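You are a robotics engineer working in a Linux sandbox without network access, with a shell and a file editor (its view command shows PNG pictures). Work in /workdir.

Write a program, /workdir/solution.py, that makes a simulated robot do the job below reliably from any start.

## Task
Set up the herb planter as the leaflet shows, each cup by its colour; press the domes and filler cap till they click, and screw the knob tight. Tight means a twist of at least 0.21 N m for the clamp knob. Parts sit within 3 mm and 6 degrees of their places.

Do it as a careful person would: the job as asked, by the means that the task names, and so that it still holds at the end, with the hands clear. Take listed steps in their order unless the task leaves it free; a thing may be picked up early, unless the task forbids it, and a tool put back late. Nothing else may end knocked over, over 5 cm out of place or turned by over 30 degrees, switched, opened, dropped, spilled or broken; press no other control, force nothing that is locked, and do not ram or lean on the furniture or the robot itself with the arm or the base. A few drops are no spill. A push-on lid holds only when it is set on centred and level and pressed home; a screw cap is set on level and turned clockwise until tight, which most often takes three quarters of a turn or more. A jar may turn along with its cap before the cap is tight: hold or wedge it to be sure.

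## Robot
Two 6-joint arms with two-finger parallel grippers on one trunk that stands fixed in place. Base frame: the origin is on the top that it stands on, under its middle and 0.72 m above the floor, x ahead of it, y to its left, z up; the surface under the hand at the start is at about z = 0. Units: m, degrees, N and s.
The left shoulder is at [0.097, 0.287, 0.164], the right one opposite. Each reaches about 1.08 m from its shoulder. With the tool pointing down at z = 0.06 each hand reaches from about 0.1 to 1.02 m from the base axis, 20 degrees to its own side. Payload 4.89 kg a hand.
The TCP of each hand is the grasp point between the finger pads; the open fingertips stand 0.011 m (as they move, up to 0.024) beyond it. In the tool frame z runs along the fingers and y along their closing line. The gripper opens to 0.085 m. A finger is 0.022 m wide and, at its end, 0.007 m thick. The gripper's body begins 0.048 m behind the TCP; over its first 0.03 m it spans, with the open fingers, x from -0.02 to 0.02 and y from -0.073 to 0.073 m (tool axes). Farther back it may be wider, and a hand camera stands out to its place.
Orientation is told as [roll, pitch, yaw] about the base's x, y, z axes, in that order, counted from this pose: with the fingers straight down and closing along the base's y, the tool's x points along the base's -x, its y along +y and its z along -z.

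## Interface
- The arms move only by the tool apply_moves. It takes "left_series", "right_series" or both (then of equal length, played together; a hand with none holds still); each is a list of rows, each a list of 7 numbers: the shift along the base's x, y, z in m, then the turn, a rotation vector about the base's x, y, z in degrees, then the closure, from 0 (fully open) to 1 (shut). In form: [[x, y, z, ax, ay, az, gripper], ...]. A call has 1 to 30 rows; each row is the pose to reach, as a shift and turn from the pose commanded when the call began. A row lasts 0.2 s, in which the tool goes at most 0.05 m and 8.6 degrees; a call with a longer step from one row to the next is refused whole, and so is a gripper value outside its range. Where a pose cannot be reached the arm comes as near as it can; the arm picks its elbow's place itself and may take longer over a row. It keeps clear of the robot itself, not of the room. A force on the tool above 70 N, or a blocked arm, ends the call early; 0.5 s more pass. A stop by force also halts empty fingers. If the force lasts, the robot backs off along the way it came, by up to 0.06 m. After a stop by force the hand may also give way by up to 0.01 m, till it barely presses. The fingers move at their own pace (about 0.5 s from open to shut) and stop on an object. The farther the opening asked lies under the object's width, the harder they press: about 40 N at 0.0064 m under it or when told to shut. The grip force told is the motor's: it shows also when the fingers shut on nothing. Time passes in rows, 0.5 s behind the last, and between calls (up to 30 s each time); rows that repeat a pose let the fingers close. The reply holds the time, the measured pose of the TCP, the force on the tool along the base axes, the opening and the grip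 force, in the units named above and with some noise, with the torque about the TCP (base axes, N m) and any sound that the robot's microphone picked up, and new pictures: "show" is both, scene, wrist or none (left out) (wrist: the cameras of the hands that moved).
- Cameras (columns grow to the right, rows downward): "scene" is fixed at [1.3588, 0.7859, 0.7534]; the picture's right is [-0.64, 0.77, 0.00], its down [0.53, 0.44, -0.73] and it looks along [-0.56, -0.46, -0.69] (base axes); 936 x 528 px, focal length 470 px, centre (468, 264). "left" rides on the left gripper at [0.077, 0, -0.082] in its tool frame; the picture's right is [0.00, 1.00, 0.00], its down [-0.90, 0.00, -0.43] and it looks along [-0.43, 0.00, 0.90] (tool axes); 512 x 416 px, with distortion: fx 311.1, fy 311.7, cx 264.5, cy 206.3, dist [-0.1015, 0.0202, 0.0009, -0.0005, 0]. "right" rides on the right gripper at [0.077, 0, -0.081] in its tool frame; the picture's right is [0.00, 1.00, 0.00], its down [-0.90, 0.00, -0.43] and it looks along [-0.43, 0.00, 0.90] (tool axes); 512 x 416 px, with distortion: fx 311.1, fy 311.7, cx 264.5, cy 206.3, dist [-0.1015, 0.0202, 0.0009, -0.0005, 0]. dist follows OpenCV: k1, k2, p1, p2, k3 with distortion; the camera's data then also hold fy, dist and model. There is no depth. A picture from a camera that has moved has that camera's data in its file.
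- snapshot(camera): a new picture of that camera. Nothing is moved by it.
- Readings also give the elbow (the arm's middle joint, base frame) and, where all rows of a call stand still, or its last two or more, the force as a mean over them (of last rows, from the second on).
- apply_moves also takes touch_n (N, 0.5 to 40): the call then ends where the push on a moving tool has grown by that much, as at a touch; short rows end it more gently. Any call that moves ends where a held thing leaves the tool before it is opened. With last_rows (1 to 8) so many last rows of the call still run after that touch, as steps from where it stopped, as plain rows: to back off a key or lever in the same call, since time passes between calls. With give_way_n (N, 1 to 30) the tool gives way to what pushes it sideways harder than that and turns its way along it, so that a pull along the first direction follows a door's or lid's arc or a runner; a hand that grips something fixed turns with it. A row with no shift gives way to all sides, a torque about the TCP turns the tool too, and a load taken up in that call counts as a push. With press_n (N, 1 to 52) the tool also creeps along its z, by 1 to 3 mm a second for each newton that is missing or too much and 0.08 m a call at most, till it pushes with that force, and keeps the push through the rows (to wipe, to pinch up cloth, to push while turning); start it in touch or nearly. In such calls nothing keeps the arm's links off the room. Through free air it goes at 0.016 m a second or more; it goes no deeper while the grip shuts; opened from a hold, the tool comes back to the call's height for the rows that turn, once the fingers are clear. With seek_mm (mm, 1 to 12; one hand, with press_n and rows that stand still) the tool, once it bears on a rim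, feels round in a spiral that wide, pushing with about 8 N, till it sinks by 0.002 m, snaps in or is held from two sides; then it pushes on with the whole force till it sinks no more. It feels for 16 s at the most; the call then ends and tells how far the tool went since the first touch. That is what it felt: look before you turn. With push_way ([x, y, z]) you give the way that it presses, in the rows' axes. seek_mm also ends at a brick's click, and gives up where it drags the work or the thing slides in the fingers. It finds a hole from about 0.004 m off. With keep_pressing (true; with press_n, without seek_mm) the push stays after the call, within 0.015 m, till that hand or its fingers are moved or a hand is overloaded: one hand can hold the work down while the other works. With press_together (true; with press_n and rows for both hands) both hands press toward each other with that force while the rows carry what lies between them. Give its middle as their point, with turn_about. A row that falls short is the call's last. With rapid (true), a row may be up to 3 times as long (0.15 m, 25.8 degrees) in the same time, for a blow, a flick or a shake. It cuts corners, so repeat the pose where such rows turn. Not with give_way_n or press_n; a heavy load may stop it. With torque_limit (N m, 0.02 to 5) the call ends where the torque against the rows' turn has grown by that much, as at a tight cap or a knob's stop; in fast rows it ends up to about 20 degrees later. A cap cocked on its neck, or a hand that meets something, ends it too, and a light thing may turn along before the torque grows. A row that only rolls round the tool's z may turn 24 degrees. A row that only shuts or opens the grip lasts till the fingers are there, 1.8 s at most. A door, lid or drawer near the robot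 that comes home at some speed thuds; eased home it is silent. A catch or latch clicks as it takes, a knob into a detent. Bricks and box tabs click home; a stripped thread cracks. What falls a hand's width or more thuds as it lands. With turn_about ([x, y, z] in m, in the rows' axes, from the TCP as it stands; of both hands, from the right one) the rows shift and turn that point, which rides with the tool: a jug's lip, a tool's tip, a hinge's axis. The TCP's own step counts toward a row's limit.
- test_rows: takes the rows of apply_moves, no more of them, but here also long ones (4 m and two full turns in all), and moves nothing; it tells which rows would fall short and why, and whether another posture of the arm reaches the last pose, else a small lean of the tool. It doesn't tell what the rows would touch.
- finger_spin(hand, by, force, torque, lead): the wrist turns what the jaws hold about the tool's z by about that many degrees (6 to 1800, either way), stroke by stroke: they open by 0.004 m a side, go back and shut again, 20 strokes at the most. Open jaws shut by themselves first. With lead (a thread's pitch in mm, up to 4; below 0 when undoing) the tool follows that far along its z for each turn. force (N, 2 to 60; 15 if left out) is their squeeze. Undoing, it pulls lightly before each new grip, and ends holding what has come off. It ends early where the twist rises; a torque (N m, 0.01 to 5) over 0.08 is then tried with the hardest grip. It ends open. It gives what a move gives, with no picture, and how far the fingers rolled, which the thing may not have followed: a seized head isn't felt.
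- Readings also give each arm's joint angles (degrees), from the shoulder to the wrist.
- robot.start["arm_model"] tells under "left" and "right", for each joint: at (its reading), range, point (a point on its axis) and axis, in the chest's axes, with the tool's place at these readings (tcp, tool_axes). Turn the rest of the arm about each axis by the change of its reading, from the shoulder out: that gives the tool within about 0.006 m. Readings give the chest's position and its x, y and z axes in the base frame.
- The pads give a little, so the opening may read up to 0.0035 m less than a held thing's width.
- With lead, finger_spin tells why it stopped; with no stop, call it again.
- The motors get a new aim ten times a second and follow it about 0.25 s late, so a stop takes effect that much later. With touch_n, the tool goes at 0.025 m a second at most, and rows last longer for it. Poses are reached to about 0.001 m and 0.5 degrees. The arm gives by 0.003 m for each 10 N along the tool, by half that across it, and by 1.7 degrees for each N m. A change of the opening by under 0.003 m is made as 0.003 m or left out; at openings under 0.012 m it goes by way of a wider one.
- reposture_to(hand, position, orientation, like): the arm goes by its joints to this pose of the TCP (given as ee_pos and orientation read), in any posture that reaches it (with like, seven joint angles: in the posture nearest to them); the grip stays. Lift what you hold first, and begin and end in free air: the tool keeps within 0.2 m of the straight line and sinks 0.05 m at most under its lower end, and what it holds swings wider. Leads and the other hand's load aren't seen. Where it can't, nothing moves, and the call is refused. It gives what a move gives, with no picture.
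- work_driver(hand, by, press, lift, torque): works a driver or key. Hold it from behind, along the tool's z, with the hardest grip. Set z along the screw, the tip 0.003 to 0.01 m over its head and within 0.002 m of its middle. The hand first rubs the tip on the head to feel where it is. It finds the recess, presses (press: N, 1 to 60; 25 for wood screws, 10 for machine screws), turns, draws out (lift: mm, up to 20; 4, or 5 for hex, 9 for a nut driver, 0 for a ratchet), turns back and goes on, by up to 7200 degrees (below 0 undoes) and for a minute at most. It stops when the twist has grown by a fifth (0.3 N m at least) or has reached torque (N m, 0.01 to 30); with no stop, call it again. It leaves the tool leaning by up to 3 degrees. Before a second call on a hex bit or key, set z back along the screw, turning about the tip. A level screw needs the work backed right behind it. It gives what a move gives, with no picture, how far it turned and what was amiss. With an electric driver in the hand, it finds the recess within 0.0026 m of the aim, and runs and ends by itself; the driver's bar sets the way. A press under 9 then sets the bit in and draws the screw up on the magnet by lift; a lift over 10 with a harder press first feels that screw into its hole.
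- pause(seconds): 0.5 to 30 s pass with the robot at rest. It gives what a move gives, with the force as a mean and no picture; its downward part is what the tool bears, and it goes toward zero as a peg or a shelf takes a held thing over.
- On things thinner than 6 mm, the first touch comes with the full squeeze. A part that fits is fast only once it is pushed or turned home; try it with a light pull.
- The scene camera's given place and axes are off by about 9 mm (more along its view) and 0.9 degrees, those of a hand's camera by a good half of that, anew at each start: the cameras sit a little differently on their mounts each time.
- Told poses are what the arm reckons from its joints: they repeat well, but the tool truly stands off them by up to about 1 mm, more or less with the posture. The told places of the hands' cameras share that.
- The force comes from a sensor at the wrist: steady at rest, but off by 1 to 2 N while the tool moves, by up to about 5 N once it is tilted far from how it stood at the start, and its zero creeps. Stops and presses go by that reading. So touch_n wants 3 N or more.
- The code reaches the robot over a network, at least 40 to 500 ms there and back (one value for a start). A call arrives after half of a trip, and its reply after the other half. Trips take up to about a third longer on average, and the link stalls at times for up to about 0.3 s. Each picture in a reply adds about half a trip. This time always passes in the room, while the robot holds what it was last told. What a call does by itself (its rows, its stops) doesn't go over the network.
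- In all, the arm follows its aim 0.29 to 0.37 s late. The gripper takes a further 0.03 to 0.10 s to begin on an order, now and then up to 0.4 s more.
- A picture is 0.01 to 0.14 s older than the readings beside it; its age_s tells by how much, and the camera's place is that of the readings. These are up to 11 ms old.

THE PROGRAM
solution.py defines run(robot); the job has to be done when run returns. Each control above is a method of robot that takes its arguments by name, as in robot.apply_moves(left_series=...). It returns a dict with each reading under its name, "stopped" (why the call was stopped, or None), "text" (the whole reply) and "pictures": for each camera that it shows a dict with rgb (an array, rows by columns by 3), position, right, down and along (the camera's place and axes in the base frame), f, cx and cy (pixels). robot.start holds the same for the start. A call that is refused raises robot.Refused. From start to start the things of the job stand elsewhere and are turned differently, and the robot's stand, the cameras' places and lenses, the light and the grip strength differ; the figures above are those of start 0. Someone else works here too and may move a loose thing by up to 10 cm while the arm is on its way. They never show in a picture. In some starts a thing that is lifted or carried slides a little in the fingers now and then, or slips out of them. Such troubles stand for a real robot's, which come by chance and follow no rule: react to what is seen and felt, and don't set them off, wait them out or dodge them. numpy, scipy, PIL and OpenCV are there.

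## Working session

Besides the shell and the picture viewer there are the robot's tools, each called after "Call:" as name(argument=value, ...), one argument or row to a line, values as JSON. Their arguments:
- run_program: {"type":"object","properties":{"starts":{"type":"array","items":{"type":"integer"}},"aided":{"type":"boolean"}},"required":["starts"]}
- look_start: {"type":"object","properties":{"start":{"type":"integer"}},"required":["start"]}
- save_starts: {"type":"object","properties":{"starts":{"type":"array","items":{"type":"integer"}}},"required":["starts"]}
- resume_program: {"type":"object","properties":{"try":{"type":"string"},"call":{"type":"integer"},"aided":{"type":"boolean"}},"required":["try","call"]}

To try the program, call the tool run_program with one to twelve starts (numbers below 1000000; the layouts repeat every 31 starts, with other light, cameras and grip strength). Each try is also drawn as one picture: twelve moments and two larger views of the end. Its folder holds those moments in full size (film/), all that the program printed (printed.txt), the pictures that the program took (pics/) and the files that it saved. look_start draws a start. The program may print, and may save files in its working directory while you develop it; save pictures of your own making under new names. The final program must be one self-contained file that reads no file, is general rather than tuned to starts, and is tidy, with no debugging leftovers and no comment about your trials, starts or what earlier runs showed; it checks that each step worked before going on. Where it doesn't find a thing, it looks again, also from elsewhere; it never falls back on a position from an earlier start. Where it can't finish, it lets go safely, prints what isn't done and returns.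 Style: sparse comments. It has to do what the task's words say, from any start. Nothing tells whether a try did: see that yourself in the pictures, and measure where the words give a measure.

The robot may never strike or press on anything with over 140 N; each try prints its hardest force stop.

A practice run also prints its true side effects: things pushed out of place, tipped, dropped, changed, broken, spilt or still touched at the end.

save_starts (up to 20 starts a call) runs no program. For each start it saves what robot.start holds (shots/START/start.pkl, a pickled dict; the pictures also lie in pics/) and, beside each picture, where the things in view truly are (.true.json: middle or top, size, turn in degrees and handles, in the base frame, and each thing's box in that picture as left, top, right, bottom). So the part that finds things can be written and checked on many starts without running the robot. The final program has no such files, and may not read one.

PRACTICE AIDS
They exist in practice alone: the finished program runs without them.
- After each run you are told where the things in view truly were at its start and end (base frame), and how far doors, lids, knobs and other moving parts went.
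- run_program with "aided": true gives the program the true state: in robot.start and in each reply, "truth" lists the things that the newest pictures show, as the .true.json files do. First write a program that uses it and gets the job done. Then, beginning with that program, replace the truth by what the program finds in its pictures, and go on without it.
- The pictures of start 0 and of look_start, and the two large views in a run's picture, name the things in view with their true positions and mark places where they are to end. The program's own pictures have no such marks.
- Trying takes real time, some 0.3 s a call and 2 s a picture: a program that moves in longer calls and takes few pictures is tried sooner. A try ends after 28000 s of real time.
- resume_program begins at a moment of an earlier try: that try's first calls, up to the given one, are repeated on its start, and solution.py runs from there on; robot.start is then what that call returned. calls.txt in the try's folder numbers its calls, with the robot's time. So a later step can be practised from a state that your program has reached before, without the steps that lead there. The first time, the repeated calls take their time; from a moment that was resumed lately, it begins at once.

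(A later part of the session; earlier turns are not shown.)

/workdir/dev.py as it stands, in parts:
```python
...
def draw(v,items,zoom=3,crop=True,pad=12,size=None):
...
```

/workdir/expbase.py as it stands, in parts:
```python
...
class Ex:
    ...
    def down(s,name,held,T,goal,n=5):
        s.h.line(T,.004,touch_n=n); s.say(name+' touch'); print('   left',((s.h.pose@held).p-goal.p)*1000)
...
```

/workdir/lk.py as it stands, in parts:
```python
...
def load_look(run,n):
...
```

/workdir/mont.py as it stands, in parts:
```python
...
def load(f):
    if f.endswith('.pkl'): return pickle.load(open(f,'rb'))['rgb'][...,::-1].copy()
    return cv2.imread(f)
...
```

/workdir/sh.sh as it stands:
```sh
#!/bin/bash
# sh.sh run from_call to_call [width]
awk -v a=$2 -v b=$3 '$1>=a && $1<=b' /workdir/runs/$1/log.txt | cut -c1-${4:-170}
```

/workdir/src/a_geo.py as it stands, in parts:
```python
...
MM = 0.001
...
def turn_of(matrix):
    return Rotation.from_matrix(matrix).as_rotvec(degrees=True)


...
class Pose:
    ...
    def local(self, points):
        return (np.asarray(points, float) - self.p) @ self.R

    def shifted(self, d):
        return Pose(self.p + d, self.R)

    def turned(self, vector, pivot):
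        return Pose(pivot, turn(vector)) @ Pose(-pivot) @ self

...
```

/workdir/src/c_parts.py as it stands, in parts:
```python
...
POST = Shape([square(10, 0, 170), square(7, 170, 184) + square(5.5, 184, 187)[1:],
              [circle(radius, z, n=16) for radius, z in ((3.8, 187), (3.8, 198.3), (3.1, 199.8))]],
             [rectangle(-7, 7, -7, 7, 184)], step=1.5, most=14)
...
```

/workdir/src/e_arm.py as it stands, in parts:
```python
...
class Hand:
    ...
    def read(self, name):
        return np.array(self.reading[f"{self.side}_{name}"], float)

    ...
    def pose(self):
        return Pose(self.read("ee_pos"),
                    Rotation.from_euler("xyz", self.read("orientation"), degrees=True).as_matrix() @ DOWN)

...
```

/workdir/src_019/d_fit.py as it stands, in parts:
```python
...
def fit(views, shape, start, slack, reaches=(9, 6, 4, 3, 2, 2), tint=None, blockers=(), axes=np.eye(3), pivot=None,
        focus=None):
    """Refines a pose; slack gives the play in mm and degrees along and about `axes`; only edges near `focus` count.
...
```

View /workdir/v/m.png

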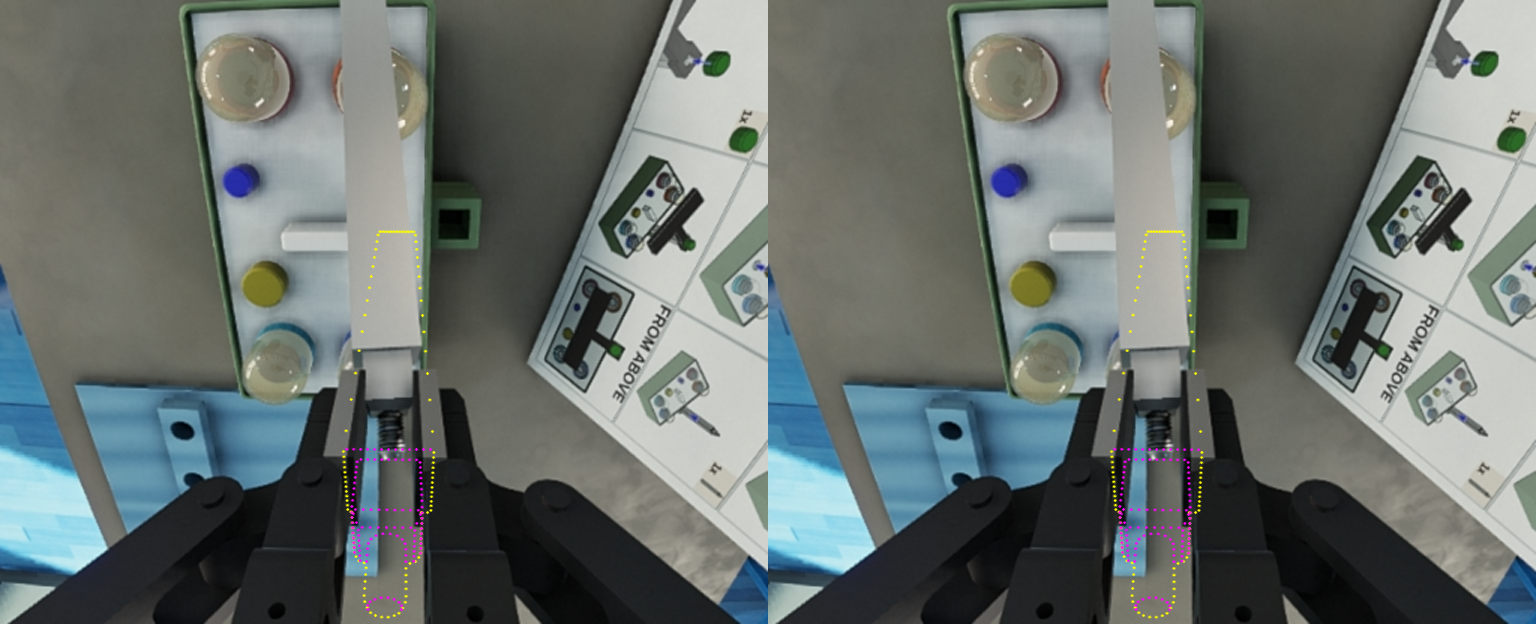

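```bash
cd /workdir && cat > v/t90.py <<'EOF'
exec(open('lk.py').read().split("if __name__")[0])
import time
np.set_printoptions(precision=1,suppress=True)
def note(*a): print(*a)
run,n='019_start202',665
v,W,T,held=load_look(run,n); t,hold=held; pose=T@hold
print(pickle.load(open(f'runs/{run}/looks/{n:03d}.pkl','rb'))['w'])
pivot=pose(np.array([0,0,.148])); across=T.R[:,1]; res=[]
for slide in np.arange(0.015,.045,.005):
  for sw in range(20,100,5):
    st=pose.shifted(-slide*Z).turned(sw*across,pivot)
    p,s=fit([v],POST,st,(4,1,4,3,9,3),(20,14,9,6,4,3,2),None,axes=T.R,pivot=pivot); res.append((s,slide,sw,p))
res.sort(key=lambda r:-r[0])
for r in res[:6]: print(r[:3],turn_of(r[3].R@pose.R.T)@T.R, r[3].local(pivot)/MM)
cv2.imwrite('v/m.png',np.hstack([draw(v,[(t.shape,res[k][3])],zoom=1.5,crop=False) for k in (0,3)]))
EOF
python v/t90.py; ./sh.sh 019_start202 661 666 230
```

```text
0.0145
(np.float64(0.5898976517854395), np.float64(0.04000000000000001), 60) [ 0.6 60.  -0.2] [ -0.   -0.4 190. ]
(np.float64(0.5612093246706766), np.float64(0.04000000000000001), 55) [ 0.2 57.5 -0.4] [ -0.5  -0.2 189.7]
(np.float64(0.5586709423444465), np.float64(0.04000000000000001), 65) [ 0.7 62.  -0.3] [  0.2  -0.4 190.3]
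(np.float64(0.4890014911357985), np.float64(0.04000000000000001), 95) [ 0.3 96.1 -0.3] [  0.    0.  187.6]
(np.float64(0.4589538279650232), np.float64(0.04000000000000001), 50) [-0.2 51.8 -0.3] [ -0.5  -0.1 189.2]
(np.float64(0.4545967150230152), np.float64(0.04000000000000001), 70) [ 0.2 66.4 -0.2] [ -0.2  -0.3 190.1]
662 1404s grip post tilt 0 direct True w 20.1/20.0 [-0.1 -0.4  0.9] [-0.3  0.1  1.3] 39.9
665 1410s hold post [0.  0.1 0. ] 0.0 0.10 [1.8 0.7 0.2] 0.7 0.14
665 1410s hold search post [-65.2   0.4 -15.3] -25.5 0.34
665 1410s anchor deck [ 0.4  0.3 -0. ] 0.24 0.74
665 1410s host tank [ 0.3 -0.2 -0. ] -0.00 0.79
```

View /workdir/v/m.png

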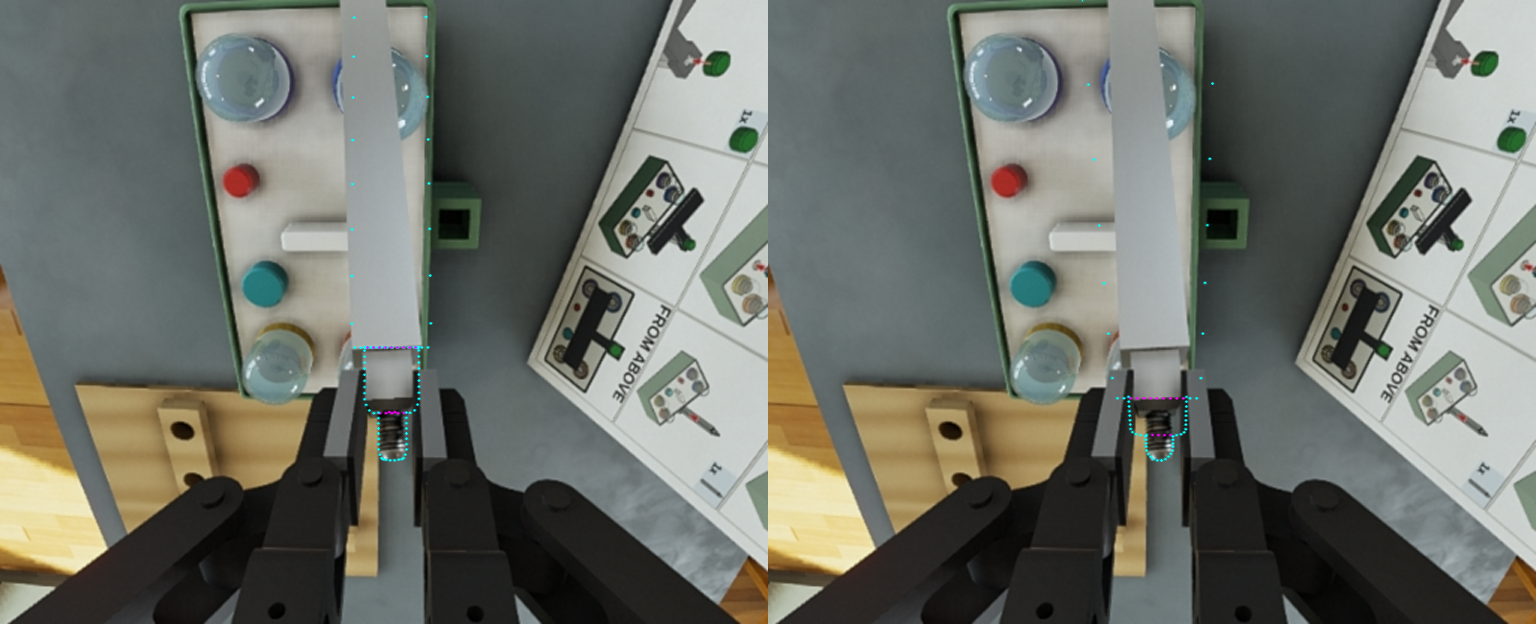

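```bash
cd /workdir && head -5 runs/019_start202/calls.txt | cut -c1-200; cat > v/t91.py <<'EOF'
import glob,re,collections,numpy as np
c=collections.Counter(); top=collections.defaultdict(list); down=collections.defaultdict(list); press=collections.Counter()
for f in sorted(glob.glob('runs/01[4-9]_*/log.txt')):
    d=f[:-8]; calls={}
    for l in open(d+'/calls.txt'):
        m=re.match(r'\s*(\d+)\D.*?(apply_moves|snapshot|finger_spin|pause)',l)
        if m: calls[int(m[1])]=m[2]
    part=None
    for l in open(f):
        w=l.split()
        if len(w)<4 or not w[0].isdigit(): continue
        if w[2]=='====': part=w[5]
        if w[2].startswith('heard'): c[calls.get(int(w[0])),part,' '.join(w[3:])]+=1
        if w[2]=='top': top[part].append(float(re.findall(r'-?\d+\.?\d*',l.split('left')[1])[2]))
        if w[2]=='down': down[w[3]].append(float(w[5]))
        if w[2]=='press': press[part,w[3]]+=1
for k in sorted(c,key=str): print(k,c[k])
for k in top: print(k,len(top[k]),np.percentile(top[k],[0,2,10,50,90,98,100]))
for k in down: print('down',k,len(down[k]),np.percentile(down[k],[0,2,10,50,90,98,100]).round(1))
print(press)
EOF
python v/t91.py
```

```text
1 1.3 s apply_moves
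2 5.0 s apply_moves
3 7.5 s apply_moves
4 7.8 s snapshot
5 10.5 s apply_moves
('apply_moves', 'cap', 'snap') 31
('apply_moves', 'dome', 'snap') 94
('apply_moves', 'dome', 'thud') 1
('apply_moves', 'knob', 'thud') 1
('apply_moves', 'lamp', 'thud') 1
('finger_spin', 'knob', 'thud') 4
cap 31 [0.4  0.64 1.2  1.4  2.   2.22 2.4 ]
dome 97 [-4.6    0.692  1.2    1.7    2.     5.332  6.7  ]
down deck 94 [-0.7 -0.   0.2  7.8  9.   9.2  9.4]
down stick 29 [ 1.7  1.8  3.3  6.2  7.5 49.1 49.2]
down cap 208 [ 1.1  1.4  1.8  7.5 10.9 11.6 12. ]
down post 213 [-1.5 -0.1  0.2 17.3 55.7 56.1 56.4]
down lamp 92 [-2.  -1.6 -1.2  0.4  5.1 21.3 21.5]
down knob 128 [-0.9  6.9  7.3 11.7 12.4 12.7 13.2]
down pump 62 [ 0.6  1.   1.1  1.8 10.8 11.  11.1]
down blue 24 [-1.  -0.7 -0.3  0.2  0.5  0.7  0.7]
down orange 24 [-0.3 -0.3 -0.2  0.4  1.4  2.9  2.9]
down yellow 24 [-0.3 -0.3 -0.1  0.2  0.4  0.9  1.2]
down purple 24 [-1.  -0.7 -0.3  0.2  0.7  0.9  0.9]
down pellet 96 [-1.5 -1.2 -1.  -0.4  2.2  6.   7.9]
down dome 235 [-1.5 -1.2  0.6  5.9 24.2 25.3 26.2]
Counter({('dome', '30'): 96, ('cap', '30'): 31, ('dome', '42'): 3, ('dome', '52'): 3})
```

```bash
cd /workdir && grep -l thud runs/01[4-9]_*/log.txt runs/020*/log.txt; for r in $(grep -l thud runs/01[4-9]_*/log.txt runs/020*/log.txt); do echo $r; grep -B3 -A3 thud $r | cut -c1-150; done | head -120; grep -h "down dome" runs/01[79]_*/log.txt | awk '{printf "%s ",$6}'
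```

```text
runs/015_start13/log.txt
runs/015_start5/log.txt
runs/015_start7/log.txt
runs/016_start3/log.txt
runs/018_start140/log.txt
runs/019_start207/log.txt
runs/015_start13/log.txt
150 326s host post [0. 0. 0.] 0.00 0.00
152 330s stopped touch
152 330s down knob left 11.8 [-0.2  0. ] [ 0.1 -0.4  0.6] [0. 0. 0.] 42.0
153 352s heard: thud
153 352s spin left 8.6 the grip shut on nothing | heard: thud fingers rolled: 280.0 strokes: 2 stopped: the grip shut on nothing 0.0 [8. 4. 1.] [ 0.2 
155 353s gripped 0.0 [ 2. -5.  0.] [-0.4 -0.2  0.2]
157 361s twist 0.25 None  [ 0.1  0.  14.9] [2. 2. 0.] [ 0.  -0.2 -0.2]
160 364s gripped 0.0 [4. 1. 0.] [ 0.  -0.3  0.3]
runs/015_start5/log.txt
181 349s host post [0. 0. 0.] 0.00 0.00
183 352s stopped touch
183 352s down knob left 12.2 [0.3 0.2] [-0.2 -0.3 -0.1] [ 0.  0. -0.] 38.5
184 373s heard: thud
184 373s spin left 9.6 the grip shut on nothing | heard: thud fingers rolled: 200.0 strokes: 2 stopped: the grip shut on nothing 0.0 [ 3. 11. -1.] [ 0
186 374s gripped 0.0 [ 3. 13. -2.] [ 0.8 -0.1 -0.7]
188 381s twist 0.25 None  [ 0.  -0.1 15.1] [ 2. -2.  0.] [-0.2 -0.2 -0.5]
191 383s gripped 0.0 [-1.  6. -1.] [ 0.4  0.1 -0.1]
--
235 456s stopped touch
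235 456s down knob left 12.4 [-0.  -0.3] [ 0.3 -0.2  0.3] [ 0.   0.1 -0. ] 38.8
236 484s spin left 12.2 None | fingers rolled: 360.0 strokes: 3 0.0448 [-1.  3. -2.] [ 0.2  0.1 -0.2] -78.3 {'stopped': None, 'time_s': 483.8, 'finger
238 514s heard: thud
238 514s spin left 8.4 the grip shut on nothing | heard: thud fingers rolled: 250.0 strokes: 2 stopped: the grip shut on nothing 0.0 [ 0. 12. -1.] [ 0
240 515s gripped 0.0 [-2. 12. -1.] [ 0.8  0.1 -0.5]
242 522s twist 0.25 None  [-0.1  0.1 14.7] [-2.  5. -1.] [ 0.3  0.1 -0.6]
245 524s gripped 0.0 [-6. 10.  0.] [ 0.6  0.4 -0.6]
runs/015_start7/log.txt
152 282s host post [0. 0. 0.] 0.00 0.00
154 285s stopped touch
154 285s down knob left 12.0 [0.1 0.2] [0.4 0.3 0.7] [-0.  0.  0.] 29.6
155 304s heard: thud
155 304s spin left 8.4 the grip shut on nothing | heard: thud fingers rolled: 60.0 strokes: 1 stopped: the grip shut on nothing 0.0 [0. 1. 3.] [ 0.1 -
157 305s gripped 0.0 [-3.  1.  3.] [0.1 0.1 0.3]
159 312s twist 0.25 None  [-0.   0.1 15.1] [-5.  2.  2.] [0.4 0.3 0.2]
162 314s gripped 0.0 [-5.  4.  3.] [0.5 0.3 0.2]
runs/016_start3/log.txt
106 214s start 5 left 11.84 q -108.3 w 29.6 [10.  8.  3.] [-0.4 -1.9  6. ] 
107 216s start 5 left 11.84 q -162.8 w 29.6 [5. 0. 2.] [-0.5 -1.7  4.3] 
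109 218s eased left 11.84 q -162.8 w 29.6 [2. 1. 1.] [-0.2 -1.3  1.7] 
110 219s heard: thud
113 230s regrip left 11.34 q 167.7 w 0.0 [9. 9. 0.] [ 0.6 -0.5 -0.9] 
113 230s MISHAP Mishap lost
114 232s MISHAP2 Mishap the knob slipped out
runs/018_start140/log.txt
241 456s sight lamp [-0.3  0.5 -0.1] tilt 0 score 0.85
243 458s sight lamp [-0.   0.2  0.1] tilt 0 score 0.82
246 466s grip lamp tilt 0 direct True w 23.9/24.0 [ 0.2 -0.4  0.2] [-0.1  0.5  1.7] 31.0
247 467s heard: thud
247 467s stopped stopped in row 4 (left hand): the held thing left the tool; the commanded pose is now the measured one
247 467s MISHAP advance Slip the lamp slipped out
255 479s look_for lamp [(array([0.4, 0.1, 0. ]), np.float64(0.7681394864461952))]
runs/019_start207/log.txt
801 1369s hold search dome [ 5.6  0.  16.8] 68.6 0.33
803 1372s stopped touch
803 1372s aside dome [725.2 271.1  21.5] tilt 90 tool 21 [ 0.2 -0.  32.3]
805 1376s heard: thud
807 1379s track dome 0.00 [(array([ -61.3, -108.5,    2.9]), 90, 0.43)]
807 1379s sight dome [ -61.3 -108.5    2.9] tilt 90 score 0.43
810 1390s track dome 0.50 [(array([1.5, 0.5, 0. ]), 90, 0.65)]
2.1 2.6 1.0 3.2 2.7 2.8 0.1 1.3 1.5 2.0 1.3 1.4 -0.6 1.2 1.1 1.1 -1.2 -0.6 0.9 0.7 1.0 1.1 1.5 -1.3 1.3 1.6 0.2 1.3 4.4 4.1 4.1 4.2 -1.5 3.5 -1.1 0.8 1.5 1.9 2.1 -0.3 -0.9 1.2 1.6 2.0 1.1 0.1 1.3 1.2 1.0 2.2 1.8 1.1 2.5 1.6 1.6 2.0 0.9 1.3 0.8 1.7 0.9 0.6 20.4 20.3 20.4 20.2 21.3 20.6 20.2 19.4 20.6 21.1 21.3 21.5 21.8 23.7 22.8 24.2 23.0 23.9 23.5 22.6 24.5 22.5 24.5 23.1 24.0 23.9 24.1 23.7 24.6 23.4 24.2 24.0 23.2 24.8 22.6 25.0 23.5 24.3 24.0 23.5 23.8 24.5 23.3 24.2 24.0 23.3 25.3 22.5 25.0 23.3 24.2 24.5 1.1 0.3 0.9 -0.9 1.1 -1.3 2.0 -0.3 4.1 -1.1 -0.9 -0.4 1.3 1.4 2.5 1.6 2.4 1.3 0.6 0.6 0.5 0.6 1.8 1.2 1.2 1.1 1.4 1.4 1.4 1.2 1.0 0.6 24.3 25.1 23.9 25.3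 25.2 24.5 25.5 25.4 24.5 26.2 25.1 25.3 24.7 4.7 4.6 4.7 4.8 4.6 4.9 4.8 4.8 4.9 5.1 5.0 5.8 6.4 -0.4 14.3 14.6 14.6 13.6 13.2 13.5 13.3 12.6 12.5 12.0 11.5 11.3 10.6 10.8 10.7 10.2 9.9 9.9 9.9 9.9 9.7 9.4 10.2 9.2 8.9 8.6 8.5 8.2 8.2 8.0 7.9 7.8 7.4 7.1 9.6 10.7 6.8 10.5 5.9 -1.2 16.1 16.0 16.2 16.1 16.3 16.1 16.0 16.1 16.0 15.9 15.9 16.1 15.9 4.1 -1.3 1.0 1.0 1.3 1.8 1.0 0.7 1.3 grep: runs/020*/log.txt: No such file or directory
grep: runs/020*/log.txt: No such file or directory
```

```bash
cd /workdir && for f in runs/01[79]_*/log.txt; do awk -v f=$f '/ grip dome/{g=$0;h="";p=0} / hold (search )?dome/{h=h"\n   "substr($0,1,130)} / host /{ho=$0} /down dome/{ if($6>3.0 && !p){print f; print "   "substr(g,1,100) h; print "   "ho; print "   "$0; p=1}}' $f; done
```

```text
runs/017_start125/log.txt
   382 644s grip dome tilt 0 direct True w 40.9/42.8 [0.1 0.4 0.2] [0.8 0.3 0.4] 7.2
   385 648s hold dome [-0.3 -0.  -0.2] -0.0 0.49 [ 0.3 -0.2 -1.4] 1.7 0.61
   388 652s hold dome [ 0.1  0.1 -0. ] 0.0 0.63 [ 0.4  0.2 -0.2] 0.2 0.64
   388 652s host blue [ 0.  0. -0.] 0.00 0.69
   393 662s down dome left 3.2 [ 0.7 -0.2] [1.1 0.4 0.9] [-0.1  0.1  0. ] 10.3
runs/017_start131/log.txt
   265 473s grip dome tilt 0 direct True w 41.7/42.8 [-0.8 -0.2  0.4] [ 0.7 -0.1 -0.2] 9.8
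   268 478s hold dome [-0.2  0.  -0.2] -0.0 0.48 [-1.6 -0.1  2.6] -0.6 0.63
   271 481s hold dome [-0.1  0.1 -0. ] -0.0 0.64 [-0.1  0.2 -0. ] 0.1 0.66
   271 481s host blue [ 0.1 -0.1  0. ] 0.00 0.63
   276 491s down dome left 4.4 [-0.1 -0.4] [ 0.9 -0.7 -0.5] [0.1 0.1 0. ] 13.2
runs/017_start131/log.txt
   312 545s grip dome tilt 0 direct True w 41.1/42.8 [-0.1  0.5  0.4] [ 0.6 -0.2  0. ] 7.4
   315 549s hold dome [ 0.1 -0.   0.1] -0.0 0.29 [-1.2 -0.1  2.9] -0.6 0.50
   318 552s hold dome [-0.1  0.  -0.1] -0.0 0.56 [0.  0.  0.1] 1.3 0.59
   318 552s host orange [ 0.1 -0.1  0. ] 0.00 0.63
   321 560s down dome left 3.5 [0.2 0.2] [ 0.1 -0.6 -0.2] [0.1 0.  0. ] 10.4
runs/019_start200/log.txt
   303 573s grip dome tilt 0 direct True w 41.4/42.8 [-0.1 -0.5  0.7] [-0.6  0.   1.7] 12.8
   306 581s hold dome [-0.1 -0.  -0. ] -0.0 0.30 [0.4 0.  1. ] 0.2 0.43
   306 581s hold search dome [0.4 0.  1. ] 0.2 0.43
   309 585s hold dome [-0.  0.  0.] -0.0 0.32 [1.3 0.1 1. ] 1.5 0.35
   309 585s hold search dome [-4.5  0.2  0.5] -20.2 0.45
   309 585s host blue [ 0.1 -0.2  0. ] 0.00 0.44
   314 592s down dome left 20.4 [0.5 0.5] [0.2 0.3 0.3] [  8. -11.   1.] 16.1
runs/019_start200/log.txt
   409 735s grip dome tilt 0 direct True w 40.7/42.8 [0.2 0.1 0.7] [-0.3 -0.4  0.1] 9.3
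   412 742s hold dome [-0.3 -0.1 -0.2] -0.0 0.37 [-0.7  0.1 -0.3] 1.1 0.55
   415 744s hold dome [ 0.1 -0.   0. ] 0.0 0.41 [ 0.7 -0.  -0.2] 1.7 0.48
   415 744s hold search dome [ 0.7 -0.  -0.2] 1.7 0.48
   415 744s host blue [ 0.  -0.1 -0. ] -0.00 0.26
   420 751s down dome left 23.7 [-0.3 -0.5] [ 0.8 -0.7  2.2] [ -1. -16.   2.] 8.7
runs/019_start201/log.txt
   343 689s grip dome tilt 0 direct True w 41.3/42.8 [ 0.3 -0.3  0.8] [-0.4 -0.2  0.3] 8.1
   346 694s hold dome [-0.1  0.  -0. ] -0.0 0.34 [-1.1  0.3  2.2] -0.5 0.49
   346 694s hold search dome [-1.3  0.2  2.4] -0.7 0.47
   349 698s hold dome [-0.2 -0.  -0. ] -0.0 0.59 [-0.3 -0.1  0. ] -0.0 0.58
   349 698s host purple [-0.1 -0.1 -0. ] 0.00 0.66
   352 707s down dome left 4.1 [-0.3  0.2] [-0.3 -0.5  0. ] [ 7. -2.  0.] 10.9
runs/019_start207/log.txt
   299 591s grip dome tilt 3 direct True w 40.8/42.8 [0.3 0.3 0.2] [0.  0.8 1.6] 5.0
   302 597s hold dome [-0.1  0.  -0.1] 0.0 0.15 [-1.9 -0.  -0.5] -2.2 0.40
   302 597s hold search dome [-1.9 -0.  -0.5] -2.2 0.40
   305 601s hold dome [ 0.1 -0.   0. ] 0.0 0.29 [ 0.9 -0.1  0.2] 1.7 0.44
   305 601s hold search dome [ 0.9 -0.1  0.2] 1.7 0.44
   305 601s host orange [ 0.1 -0.1 -0. ] 0.00 0.30
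   307 605s down dome left 24.3 [0.2 0.2] [-0.4  1.2  0.2] [-14.  -6.  -1.] 7.5
runs/019_start207/log.txt
   486 888s grip dome tilt 0 direct True w 41.6/42.8 [ 0.4  0.5 -0. ] [-0.4  1.6  0.5] 9.0
   489 893s hold dome [ 0. -0. -0.] -0.0 0.12 [ 0.1 -0.1 -0.1] -0.4 0.13
   489 893s hold search dome [-3.  -0.1 -9.1] -19.3 0.35
   492 897s hold dome [0. 0. 0.] 0.0 0.13 [0.5 0.2 0.3] 0.2 0.16
   492 897s hold search dome [ 0.8  0.1 -7.3] -1.5 0.34
   492 897s host orange [-0. -0. -0.] 0.00 0.10
   494 902s down dome left 14.3 [0.5 0.3] [-1.1  1.6  0.6] [-23. -14.   1.] 7.6
runs/019_start207/log.txt
   728 1259s grip dome tilt 0 direct True w 41.6/42.8 [0.  0.2 1.1] [0.2 2.1 1.9] 7.9
   731 1265s hold dome [ 0. -0.  0.] 0.0 0.09 [0.4 0.  0.1] 0.1 0.10
   731 1265s hold search dome [-15.8  -0.1 -19.7] -69.3 0.41
   734 1268s hold dome [0. 0. 0.] 0.0 0.17 [-0.3  0.  -0. ] 0.6 0.18
   734 1268s hold search dome [-16.    0.  -19.7] -69.8 0.45
   734 1268s host purple [ 0.  -0.1 -0. ] -0.00 0.59
   737 1275s down dome left 16.1 [-0.3 -0. ] [-0.1  0.8  1.3] [-12.  -4.   1.] 8.0
runs/019_start208/log.txt
   244 450s grip dome tilt 0 direct True w 41.6/42.8 [ 0.6  0.1 -0.6] [-0.3  0.   0. ] 10.9
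   247 455s hold dome [-0.3 -0.  -0.1] -0.0 0.44 [-1.7 -0.1  2.6] -0.8 0.55
   250 458s hold dome [-0.1  0.  -0. ] -0.0 0.62 [-0.1  0.1  0.1] -0.3 0.61
   250 458s host blue [ 0.1 -0.1  0. ] 0.00 0.63
   253 466s down dome left 4.1 [0.6 0.5] [ 0.5  0.6 -0.4] [-8.  7. -2.] 16.2
```

```bash
cd /workdir && ./sh.sh 019_start207 262 312 170; python pk.py 400 3 019_start207:295,302,305:dome
```

```text
262 518s stopped touch
262 518s top left [-0.  -0.2  1.8] [-1.3  0.9  1.4]
263 520s heard: snap
263 520s press 30 left [0.6 0.2 0.4] heard: snap [-6.4 -0.9 29.4]
264 522s ==== STEP 11 dome cpu 57
266 526s sight dome [ 0.5  0.4 -0.2] tilt 2 score 0.57
268 529s sight dome [ 0.1 -0.3  0.2] tilt 0 score 0.67
271 536s grip dome tilt 0 direct True w 42.1/42.8 [ 0.6 -0.1  0.2] [-0.1  0.2  1.4] 9.0
274 541s hold dome [ 0.2  0.1 -0. ] 0.0 0.36 [ 0.3  0.4 -0.3] -0.1 0.39
274 541s hold search dome [-3.  -0.1  6.4] -2.7 0.52
274 541s anchor deck [-0.2  0.  -0.1] 0.03 0.77
274 541s host orange [ 0.1 -0.1 -0. ] -0.00 0.61
277 545s hold dome [-0.1 -0.  -0.1] -0.0 0.44 [ 0.4  0.  -1.1] 0.6 0.47
277 545s hold search dome [ 0.4  0.  -1.1] 0.6 0.47
277 545s anchor deck [ 0.3 -0.  -0. ] -0.03 0.76
277 545s host orange [-0.   0.1 -0. ] -0.00 0.59
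279 553s down dome left 0.6 [ 0.2 -0.1] [ 0.1 -1.   3.3] [6. 2. 2.] 11.7
282 556s confirm dome [ 0.4 -0.5 -0.2] tilt 0.2 yaw 0.0 0.46
286 563s stopped touch
286 563s top left [0.8 0.4 5.7] [0.2 0.4 1.5]
287 566s press 30 left [1.4 1.1 5.1]  [-4.8  0.8 31.1]
288 568s press 42 left [1.8 1.2 5. ]  [-5.7  0.  42.2]
289 571s press 52 left [2.2 1.2 4.8]  [-5.2 -0.5 51.1]
290 573s MISHAP advance Mishap the dome doesn't click 
294 580s sight dome [-0.3 -0.7 -0. ] tilt 0 score 0.58
296 583s sight dome [-0.2  1.9  1.7] tilt 6 score 0.65
299 591s grip dome tilt 3 direct True w 40.8/42.8 [0.3 0.3 0.2] [0.  0.8 1.6] 5.0
302 597s hold dome [-0.1  0.  -0.1] 0.0 0.15 [-1.9 -0.  -0.5] -2.2 0.40
302 597s hold search dome [-1.9 -0.  -0.5] -2.2 0.40
302 597s anchor deck [0.2 0.  0. ] -0.02 0.78
302 597s host orange [ 0. -0. -0.] 0.00 0.31
304 601s stopped touch
305 601s hold dome [ 0.1 -0.   0. ] 0.0 0.29 [ 0.9 -0.1  0.2] 1.7 0.44
305 601s hold search dome [ 0.9 -0.1  0.2] 1.7 0.44
305 601s anchor deck [-0.   0.1 -0.1] 0.00 0.75
305 601s host orange [ 0.1 -0.1 -0. ] 0.00 0.30
307 605s stopped touch
307 605s down dome left 24.3 [0.2 0.2] [-0.4  1.2  0.2] [-14.  -6.  -1.] 7.5
311 611s stopped touch
311 611s down dome left 25.1 [1.  0.4] [-0.4  0.2  0.2] [-3. -4.  0.] 7.9
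```

View /workdir/v/m.png

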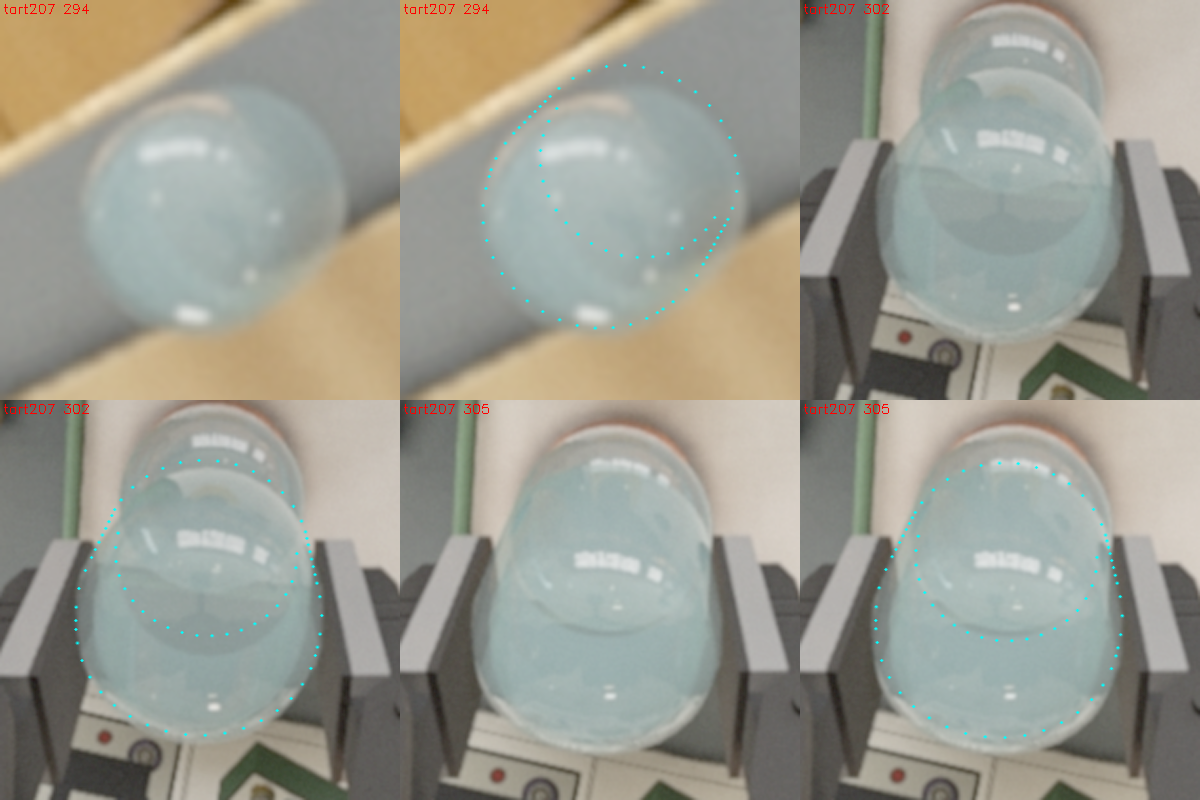

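```bash
cd /workdir && cat v/t80.py | head -30; python v/t80.py | cut -c1-170
```

```text
import glob,re,numpy as np,collections
A=collections.defaultdict(list)
for f in sorted(glob.glob('runs/01[7-9]_*/log.txt')):
    for l in open(f):
        w=l.split()
        if 'STEP' in l: step=w[5] if w[5] not in('blue','orange','yellow','purple') else 'cup'
        if len(w)>3 and w[2] in('anchor','host','confirm'): A[(step,w[2],w[3] if w[3] not in('blue','orange','yellow','purple') else 'cup')].append((float(w[-1]),f[14:17]+':'+w[0]))
        if len(w)>3 and w[2]=='hold' and w[3]!='search':
            m=re.match(r'(\d+) \d+s hold (\w+) \[(.*?)\] (\S+) (\S+) \[(.*?)\] (\S+) (\S+)',l); A[(step,'hold','')].append((max(float(m[5]),float(m[8])),f[14:17]+':'+w[0]))
for k,v in sorted(A.items(),key=lambda kv:kv[0][1]):
    v.sort(); print(*k,len(v),'med',v[len(v)//2][0],'p10',v[len(v)//10][0],' '.join(f'{a}@{b}' for a,b in v[:7]))
pump anchor tank 78 med 0.83 p10 0.71 0.56@198:43 0.59@204:57 0.6@136:43 0.61@143:129 0.63@207:43 0.66@143:57 0.67@143:126
deck anchor tank 79 med 0.88 p10 0.83 0.41@125:191 0.49@125:133 0.75@125:64 0.81@125:130 0.82@127:58 0.82@203:95 0.82@203:98
cup anchor deck 192 med 0.78 p10 0.72 0.64@198:81 0.65@135:185 0.67@200:173 0.68@135:142 0.68@135:182 0.7@206:194 0.71@125:248
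pellet anchor deck 197 med 0.8 p10 0.72 0.64@125:308 0.64@125:311 0.67@198:161 0.68@127:177 0.68@127:180 0.68@128:180 0.68@132:180
dome anchor deck 223 med 0.76 p10 0.65 0.16@124:525 0.45@135:404 0.46@200:309 0.55@124:340 0.57@127:274 0.58@127:298 0.58@128:266
dome anchor tank 1 med 0.14 p10 0.14 0.14@124:525
stick anchor deck 43 med 0.72 p10 0.6 0.51@202:629 0.55@202:632 0.57@203:459 0.58@135:426 0.6@135:429 0.6@198:366 0.6@201:395
cap anchor deck 49 med 0.75 p10 0.61 0.3@205:543 0.33@205:546 0.35@205:608 0.59@127:426 0.61@199:424 0.61@205:619 0.65@127:423
post anchor deck 37 med 0.83 p10 0.74 0.48@135:572 0.49@135:489 0.52@135:643 0.74@127:461 0.74@202:665 0.76@128:449 0.76@204:476
lamp anchor deck 71 med 0.87 p10 0.79 0.19@143:205 0.65@135:667 0.69@135:670 0.73@204:501 0.74@160:147 0.75@136:355 0.77@141:110
knob anchor deck 68 med 0.79 p10 0.64 0.6@139:142 0.6@203:553 0.61@204:522 0.62@130:503 0.63@130:506 0.64@129:605 0.64@135:691
lamp anchor tank 1 med 0.27 p10 0.27 0.27@143:205
cap anchor tank 3 med 0.35 p10 0.34 0.34@205:546 0.35@205:608 0.36@205:543
pump confirm pump 36 med 0.72 p10 0.65 0.58@129:86 0.65@127:48 0.65@132:48 0.65@143:137 0.66@136:48 0.66@207:49 0.68@135:63
deck confirm deck 36 med 0.86 p10 0.83 0.63@139:72 0.78@140:204 0.82@155:104 0.83@129:104 0.83@160:102 0.83@200:70 0.84@131:91
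cup confirm cup 96 med 0.76 p10 0.71 0.63@127:109 0.65@130:110 0.67@203:206 0.7@125:256 0.71@126:133 0.71@129:126 0.71@130:129
pellet confirm pellet 101 med 0.55 p10 0.42 0.21@204:283 0.22@127:256 0.24@203:310 0.26@205:270 0.3@199:244 0.35@206:282 0.36@203:250
dome confirm dome 97 med 0.66 p10 0.61 0.39@200:286 0.39@207:466 0.43@200:662 0.46@207:282 0.58@129:379 0.59@130:312 0.6@130:354
stick confirm stick 21 med 0.74 p10 0.69 0.56@135:437 0.64@125:521 0.69@127:413 0.69@201:404 0.71@129:434 0.72@131:409 0.72@203:468
cap confirm cap 22 med 0.73 p10 0.68 0.67@129:533 0.68@134:454 0.68@198:423 0.68@203:490 0.7@132:403 0.71@126:515 0.71@128:419
post confirm post 34 med 0.8 p10 0.36 0.22@202:680 0.3@202:676 0.31@135:657 0.36@143:195 0.66@129:574 0.73@130:474 0.73@198:465
lamp confirm lamp 32 med 0.48 p10 0.43 0.37@136:366 0.41@127:490 0.42@139:129 0.43@204:509 0.44@132:463 0.45@138:115 0.45@140:284
pump hold  95 med 0.74 p10 0.61 0.33@140:43 0.38@140:40 0.46@140:138 0.46@140:60 0.46@143:57 0.47@140:135 0.5@140:57
deck hold  80 med 0.66 p10 0.61 0.57@204:77 0.59@138:62 0.59@199:61 0.6@130:60 0.6@142:78 0.6@200:59 0.61@126:62
cup hold  208 med 0.64 p10 0.6 0.45@203:149 0.56@203:183 0.57@198:119 0.58@129:159 0.58@134:162 0.58@135:166 0.58@200:122
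pellet hold  192 med 0.68 p10 0.63 0.52@127:244 0.54@135:269 0.58@127:247 0.61@126:210 0.61@127:180 0.61@199:213 0.62@124:244
dome hold  292 med 0.52 p10 0.35 0.02@207:693 0.05@200:597 0.06@200:533 0.07@200:481 0.08@200:478 0.08@207:623 0.08@207:626
stick hold  68 med 0.77 p10 0.66 0.58@132:366 0.58@134:421 0.6@132:369 0.61@135:426 0.61@135:429 0.63@204:415 0.66@134:424
cap hold  60 med 0.65 p10 0.58 0.45@129:491 0.51@129:522 0.52@129:474 0.53@135:448 0.57@130:411 0.58@127:423 0.58@128:411
knob hold  92 med 0.72 p10 0.64 0.49@199:499 0.58@144:99 0.6@127:447 0.6@143:169 0.63@135:691 0.64@128:435 0.64@129:549
post hold  36 med 0.78 p10 0.71 0.14@202:665 0.5@203:506 0.68@129:563 0.71@127:461 0.73@130:466 0.74@132:434 0.74@140:228
lamp hold  75 med 0.68 p10 0.6 0.56@141:110 0.57@127:485 0.59@143:208 0.59@143:210 0.6@125:594 0.6@129:584 0.6@131:497
pellet host cup 197 med 0.72 p10 0.65 0.44@203:300 0.49@203:303 0.52@199:233 0.53@127:260 0.53@204:271 0.54@209:210 0.55@201:204
dome host cup 223 med 0.64 p10 0.4 0.06@124:525 0.06@207:455 0.1@207:492 0.11@207:458 0.13@207:557 0.14@207:554 0.15@207:489
post host tank 37 med 0.71 p10 0.17 0.0@131:473 0.11@135:489 0.15@135:572 0.17@135:643 0.22@140:228 0.48@209:460 0.57@134:471
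lamp host post 71 med 0.0 p10 0.0 0.0@125:594 0.0@125:597 0.0@127:485 0.0@128:474 0.0@129:587 0.0@130:487 0.0@131:497
knob host post 68 med 0.39 p10 0.0 0.0@125:616 0.0@127:504 0.0@128:492 0.0@128:564 0.0@129:605 0.0@130:506 0.0@131:518
```

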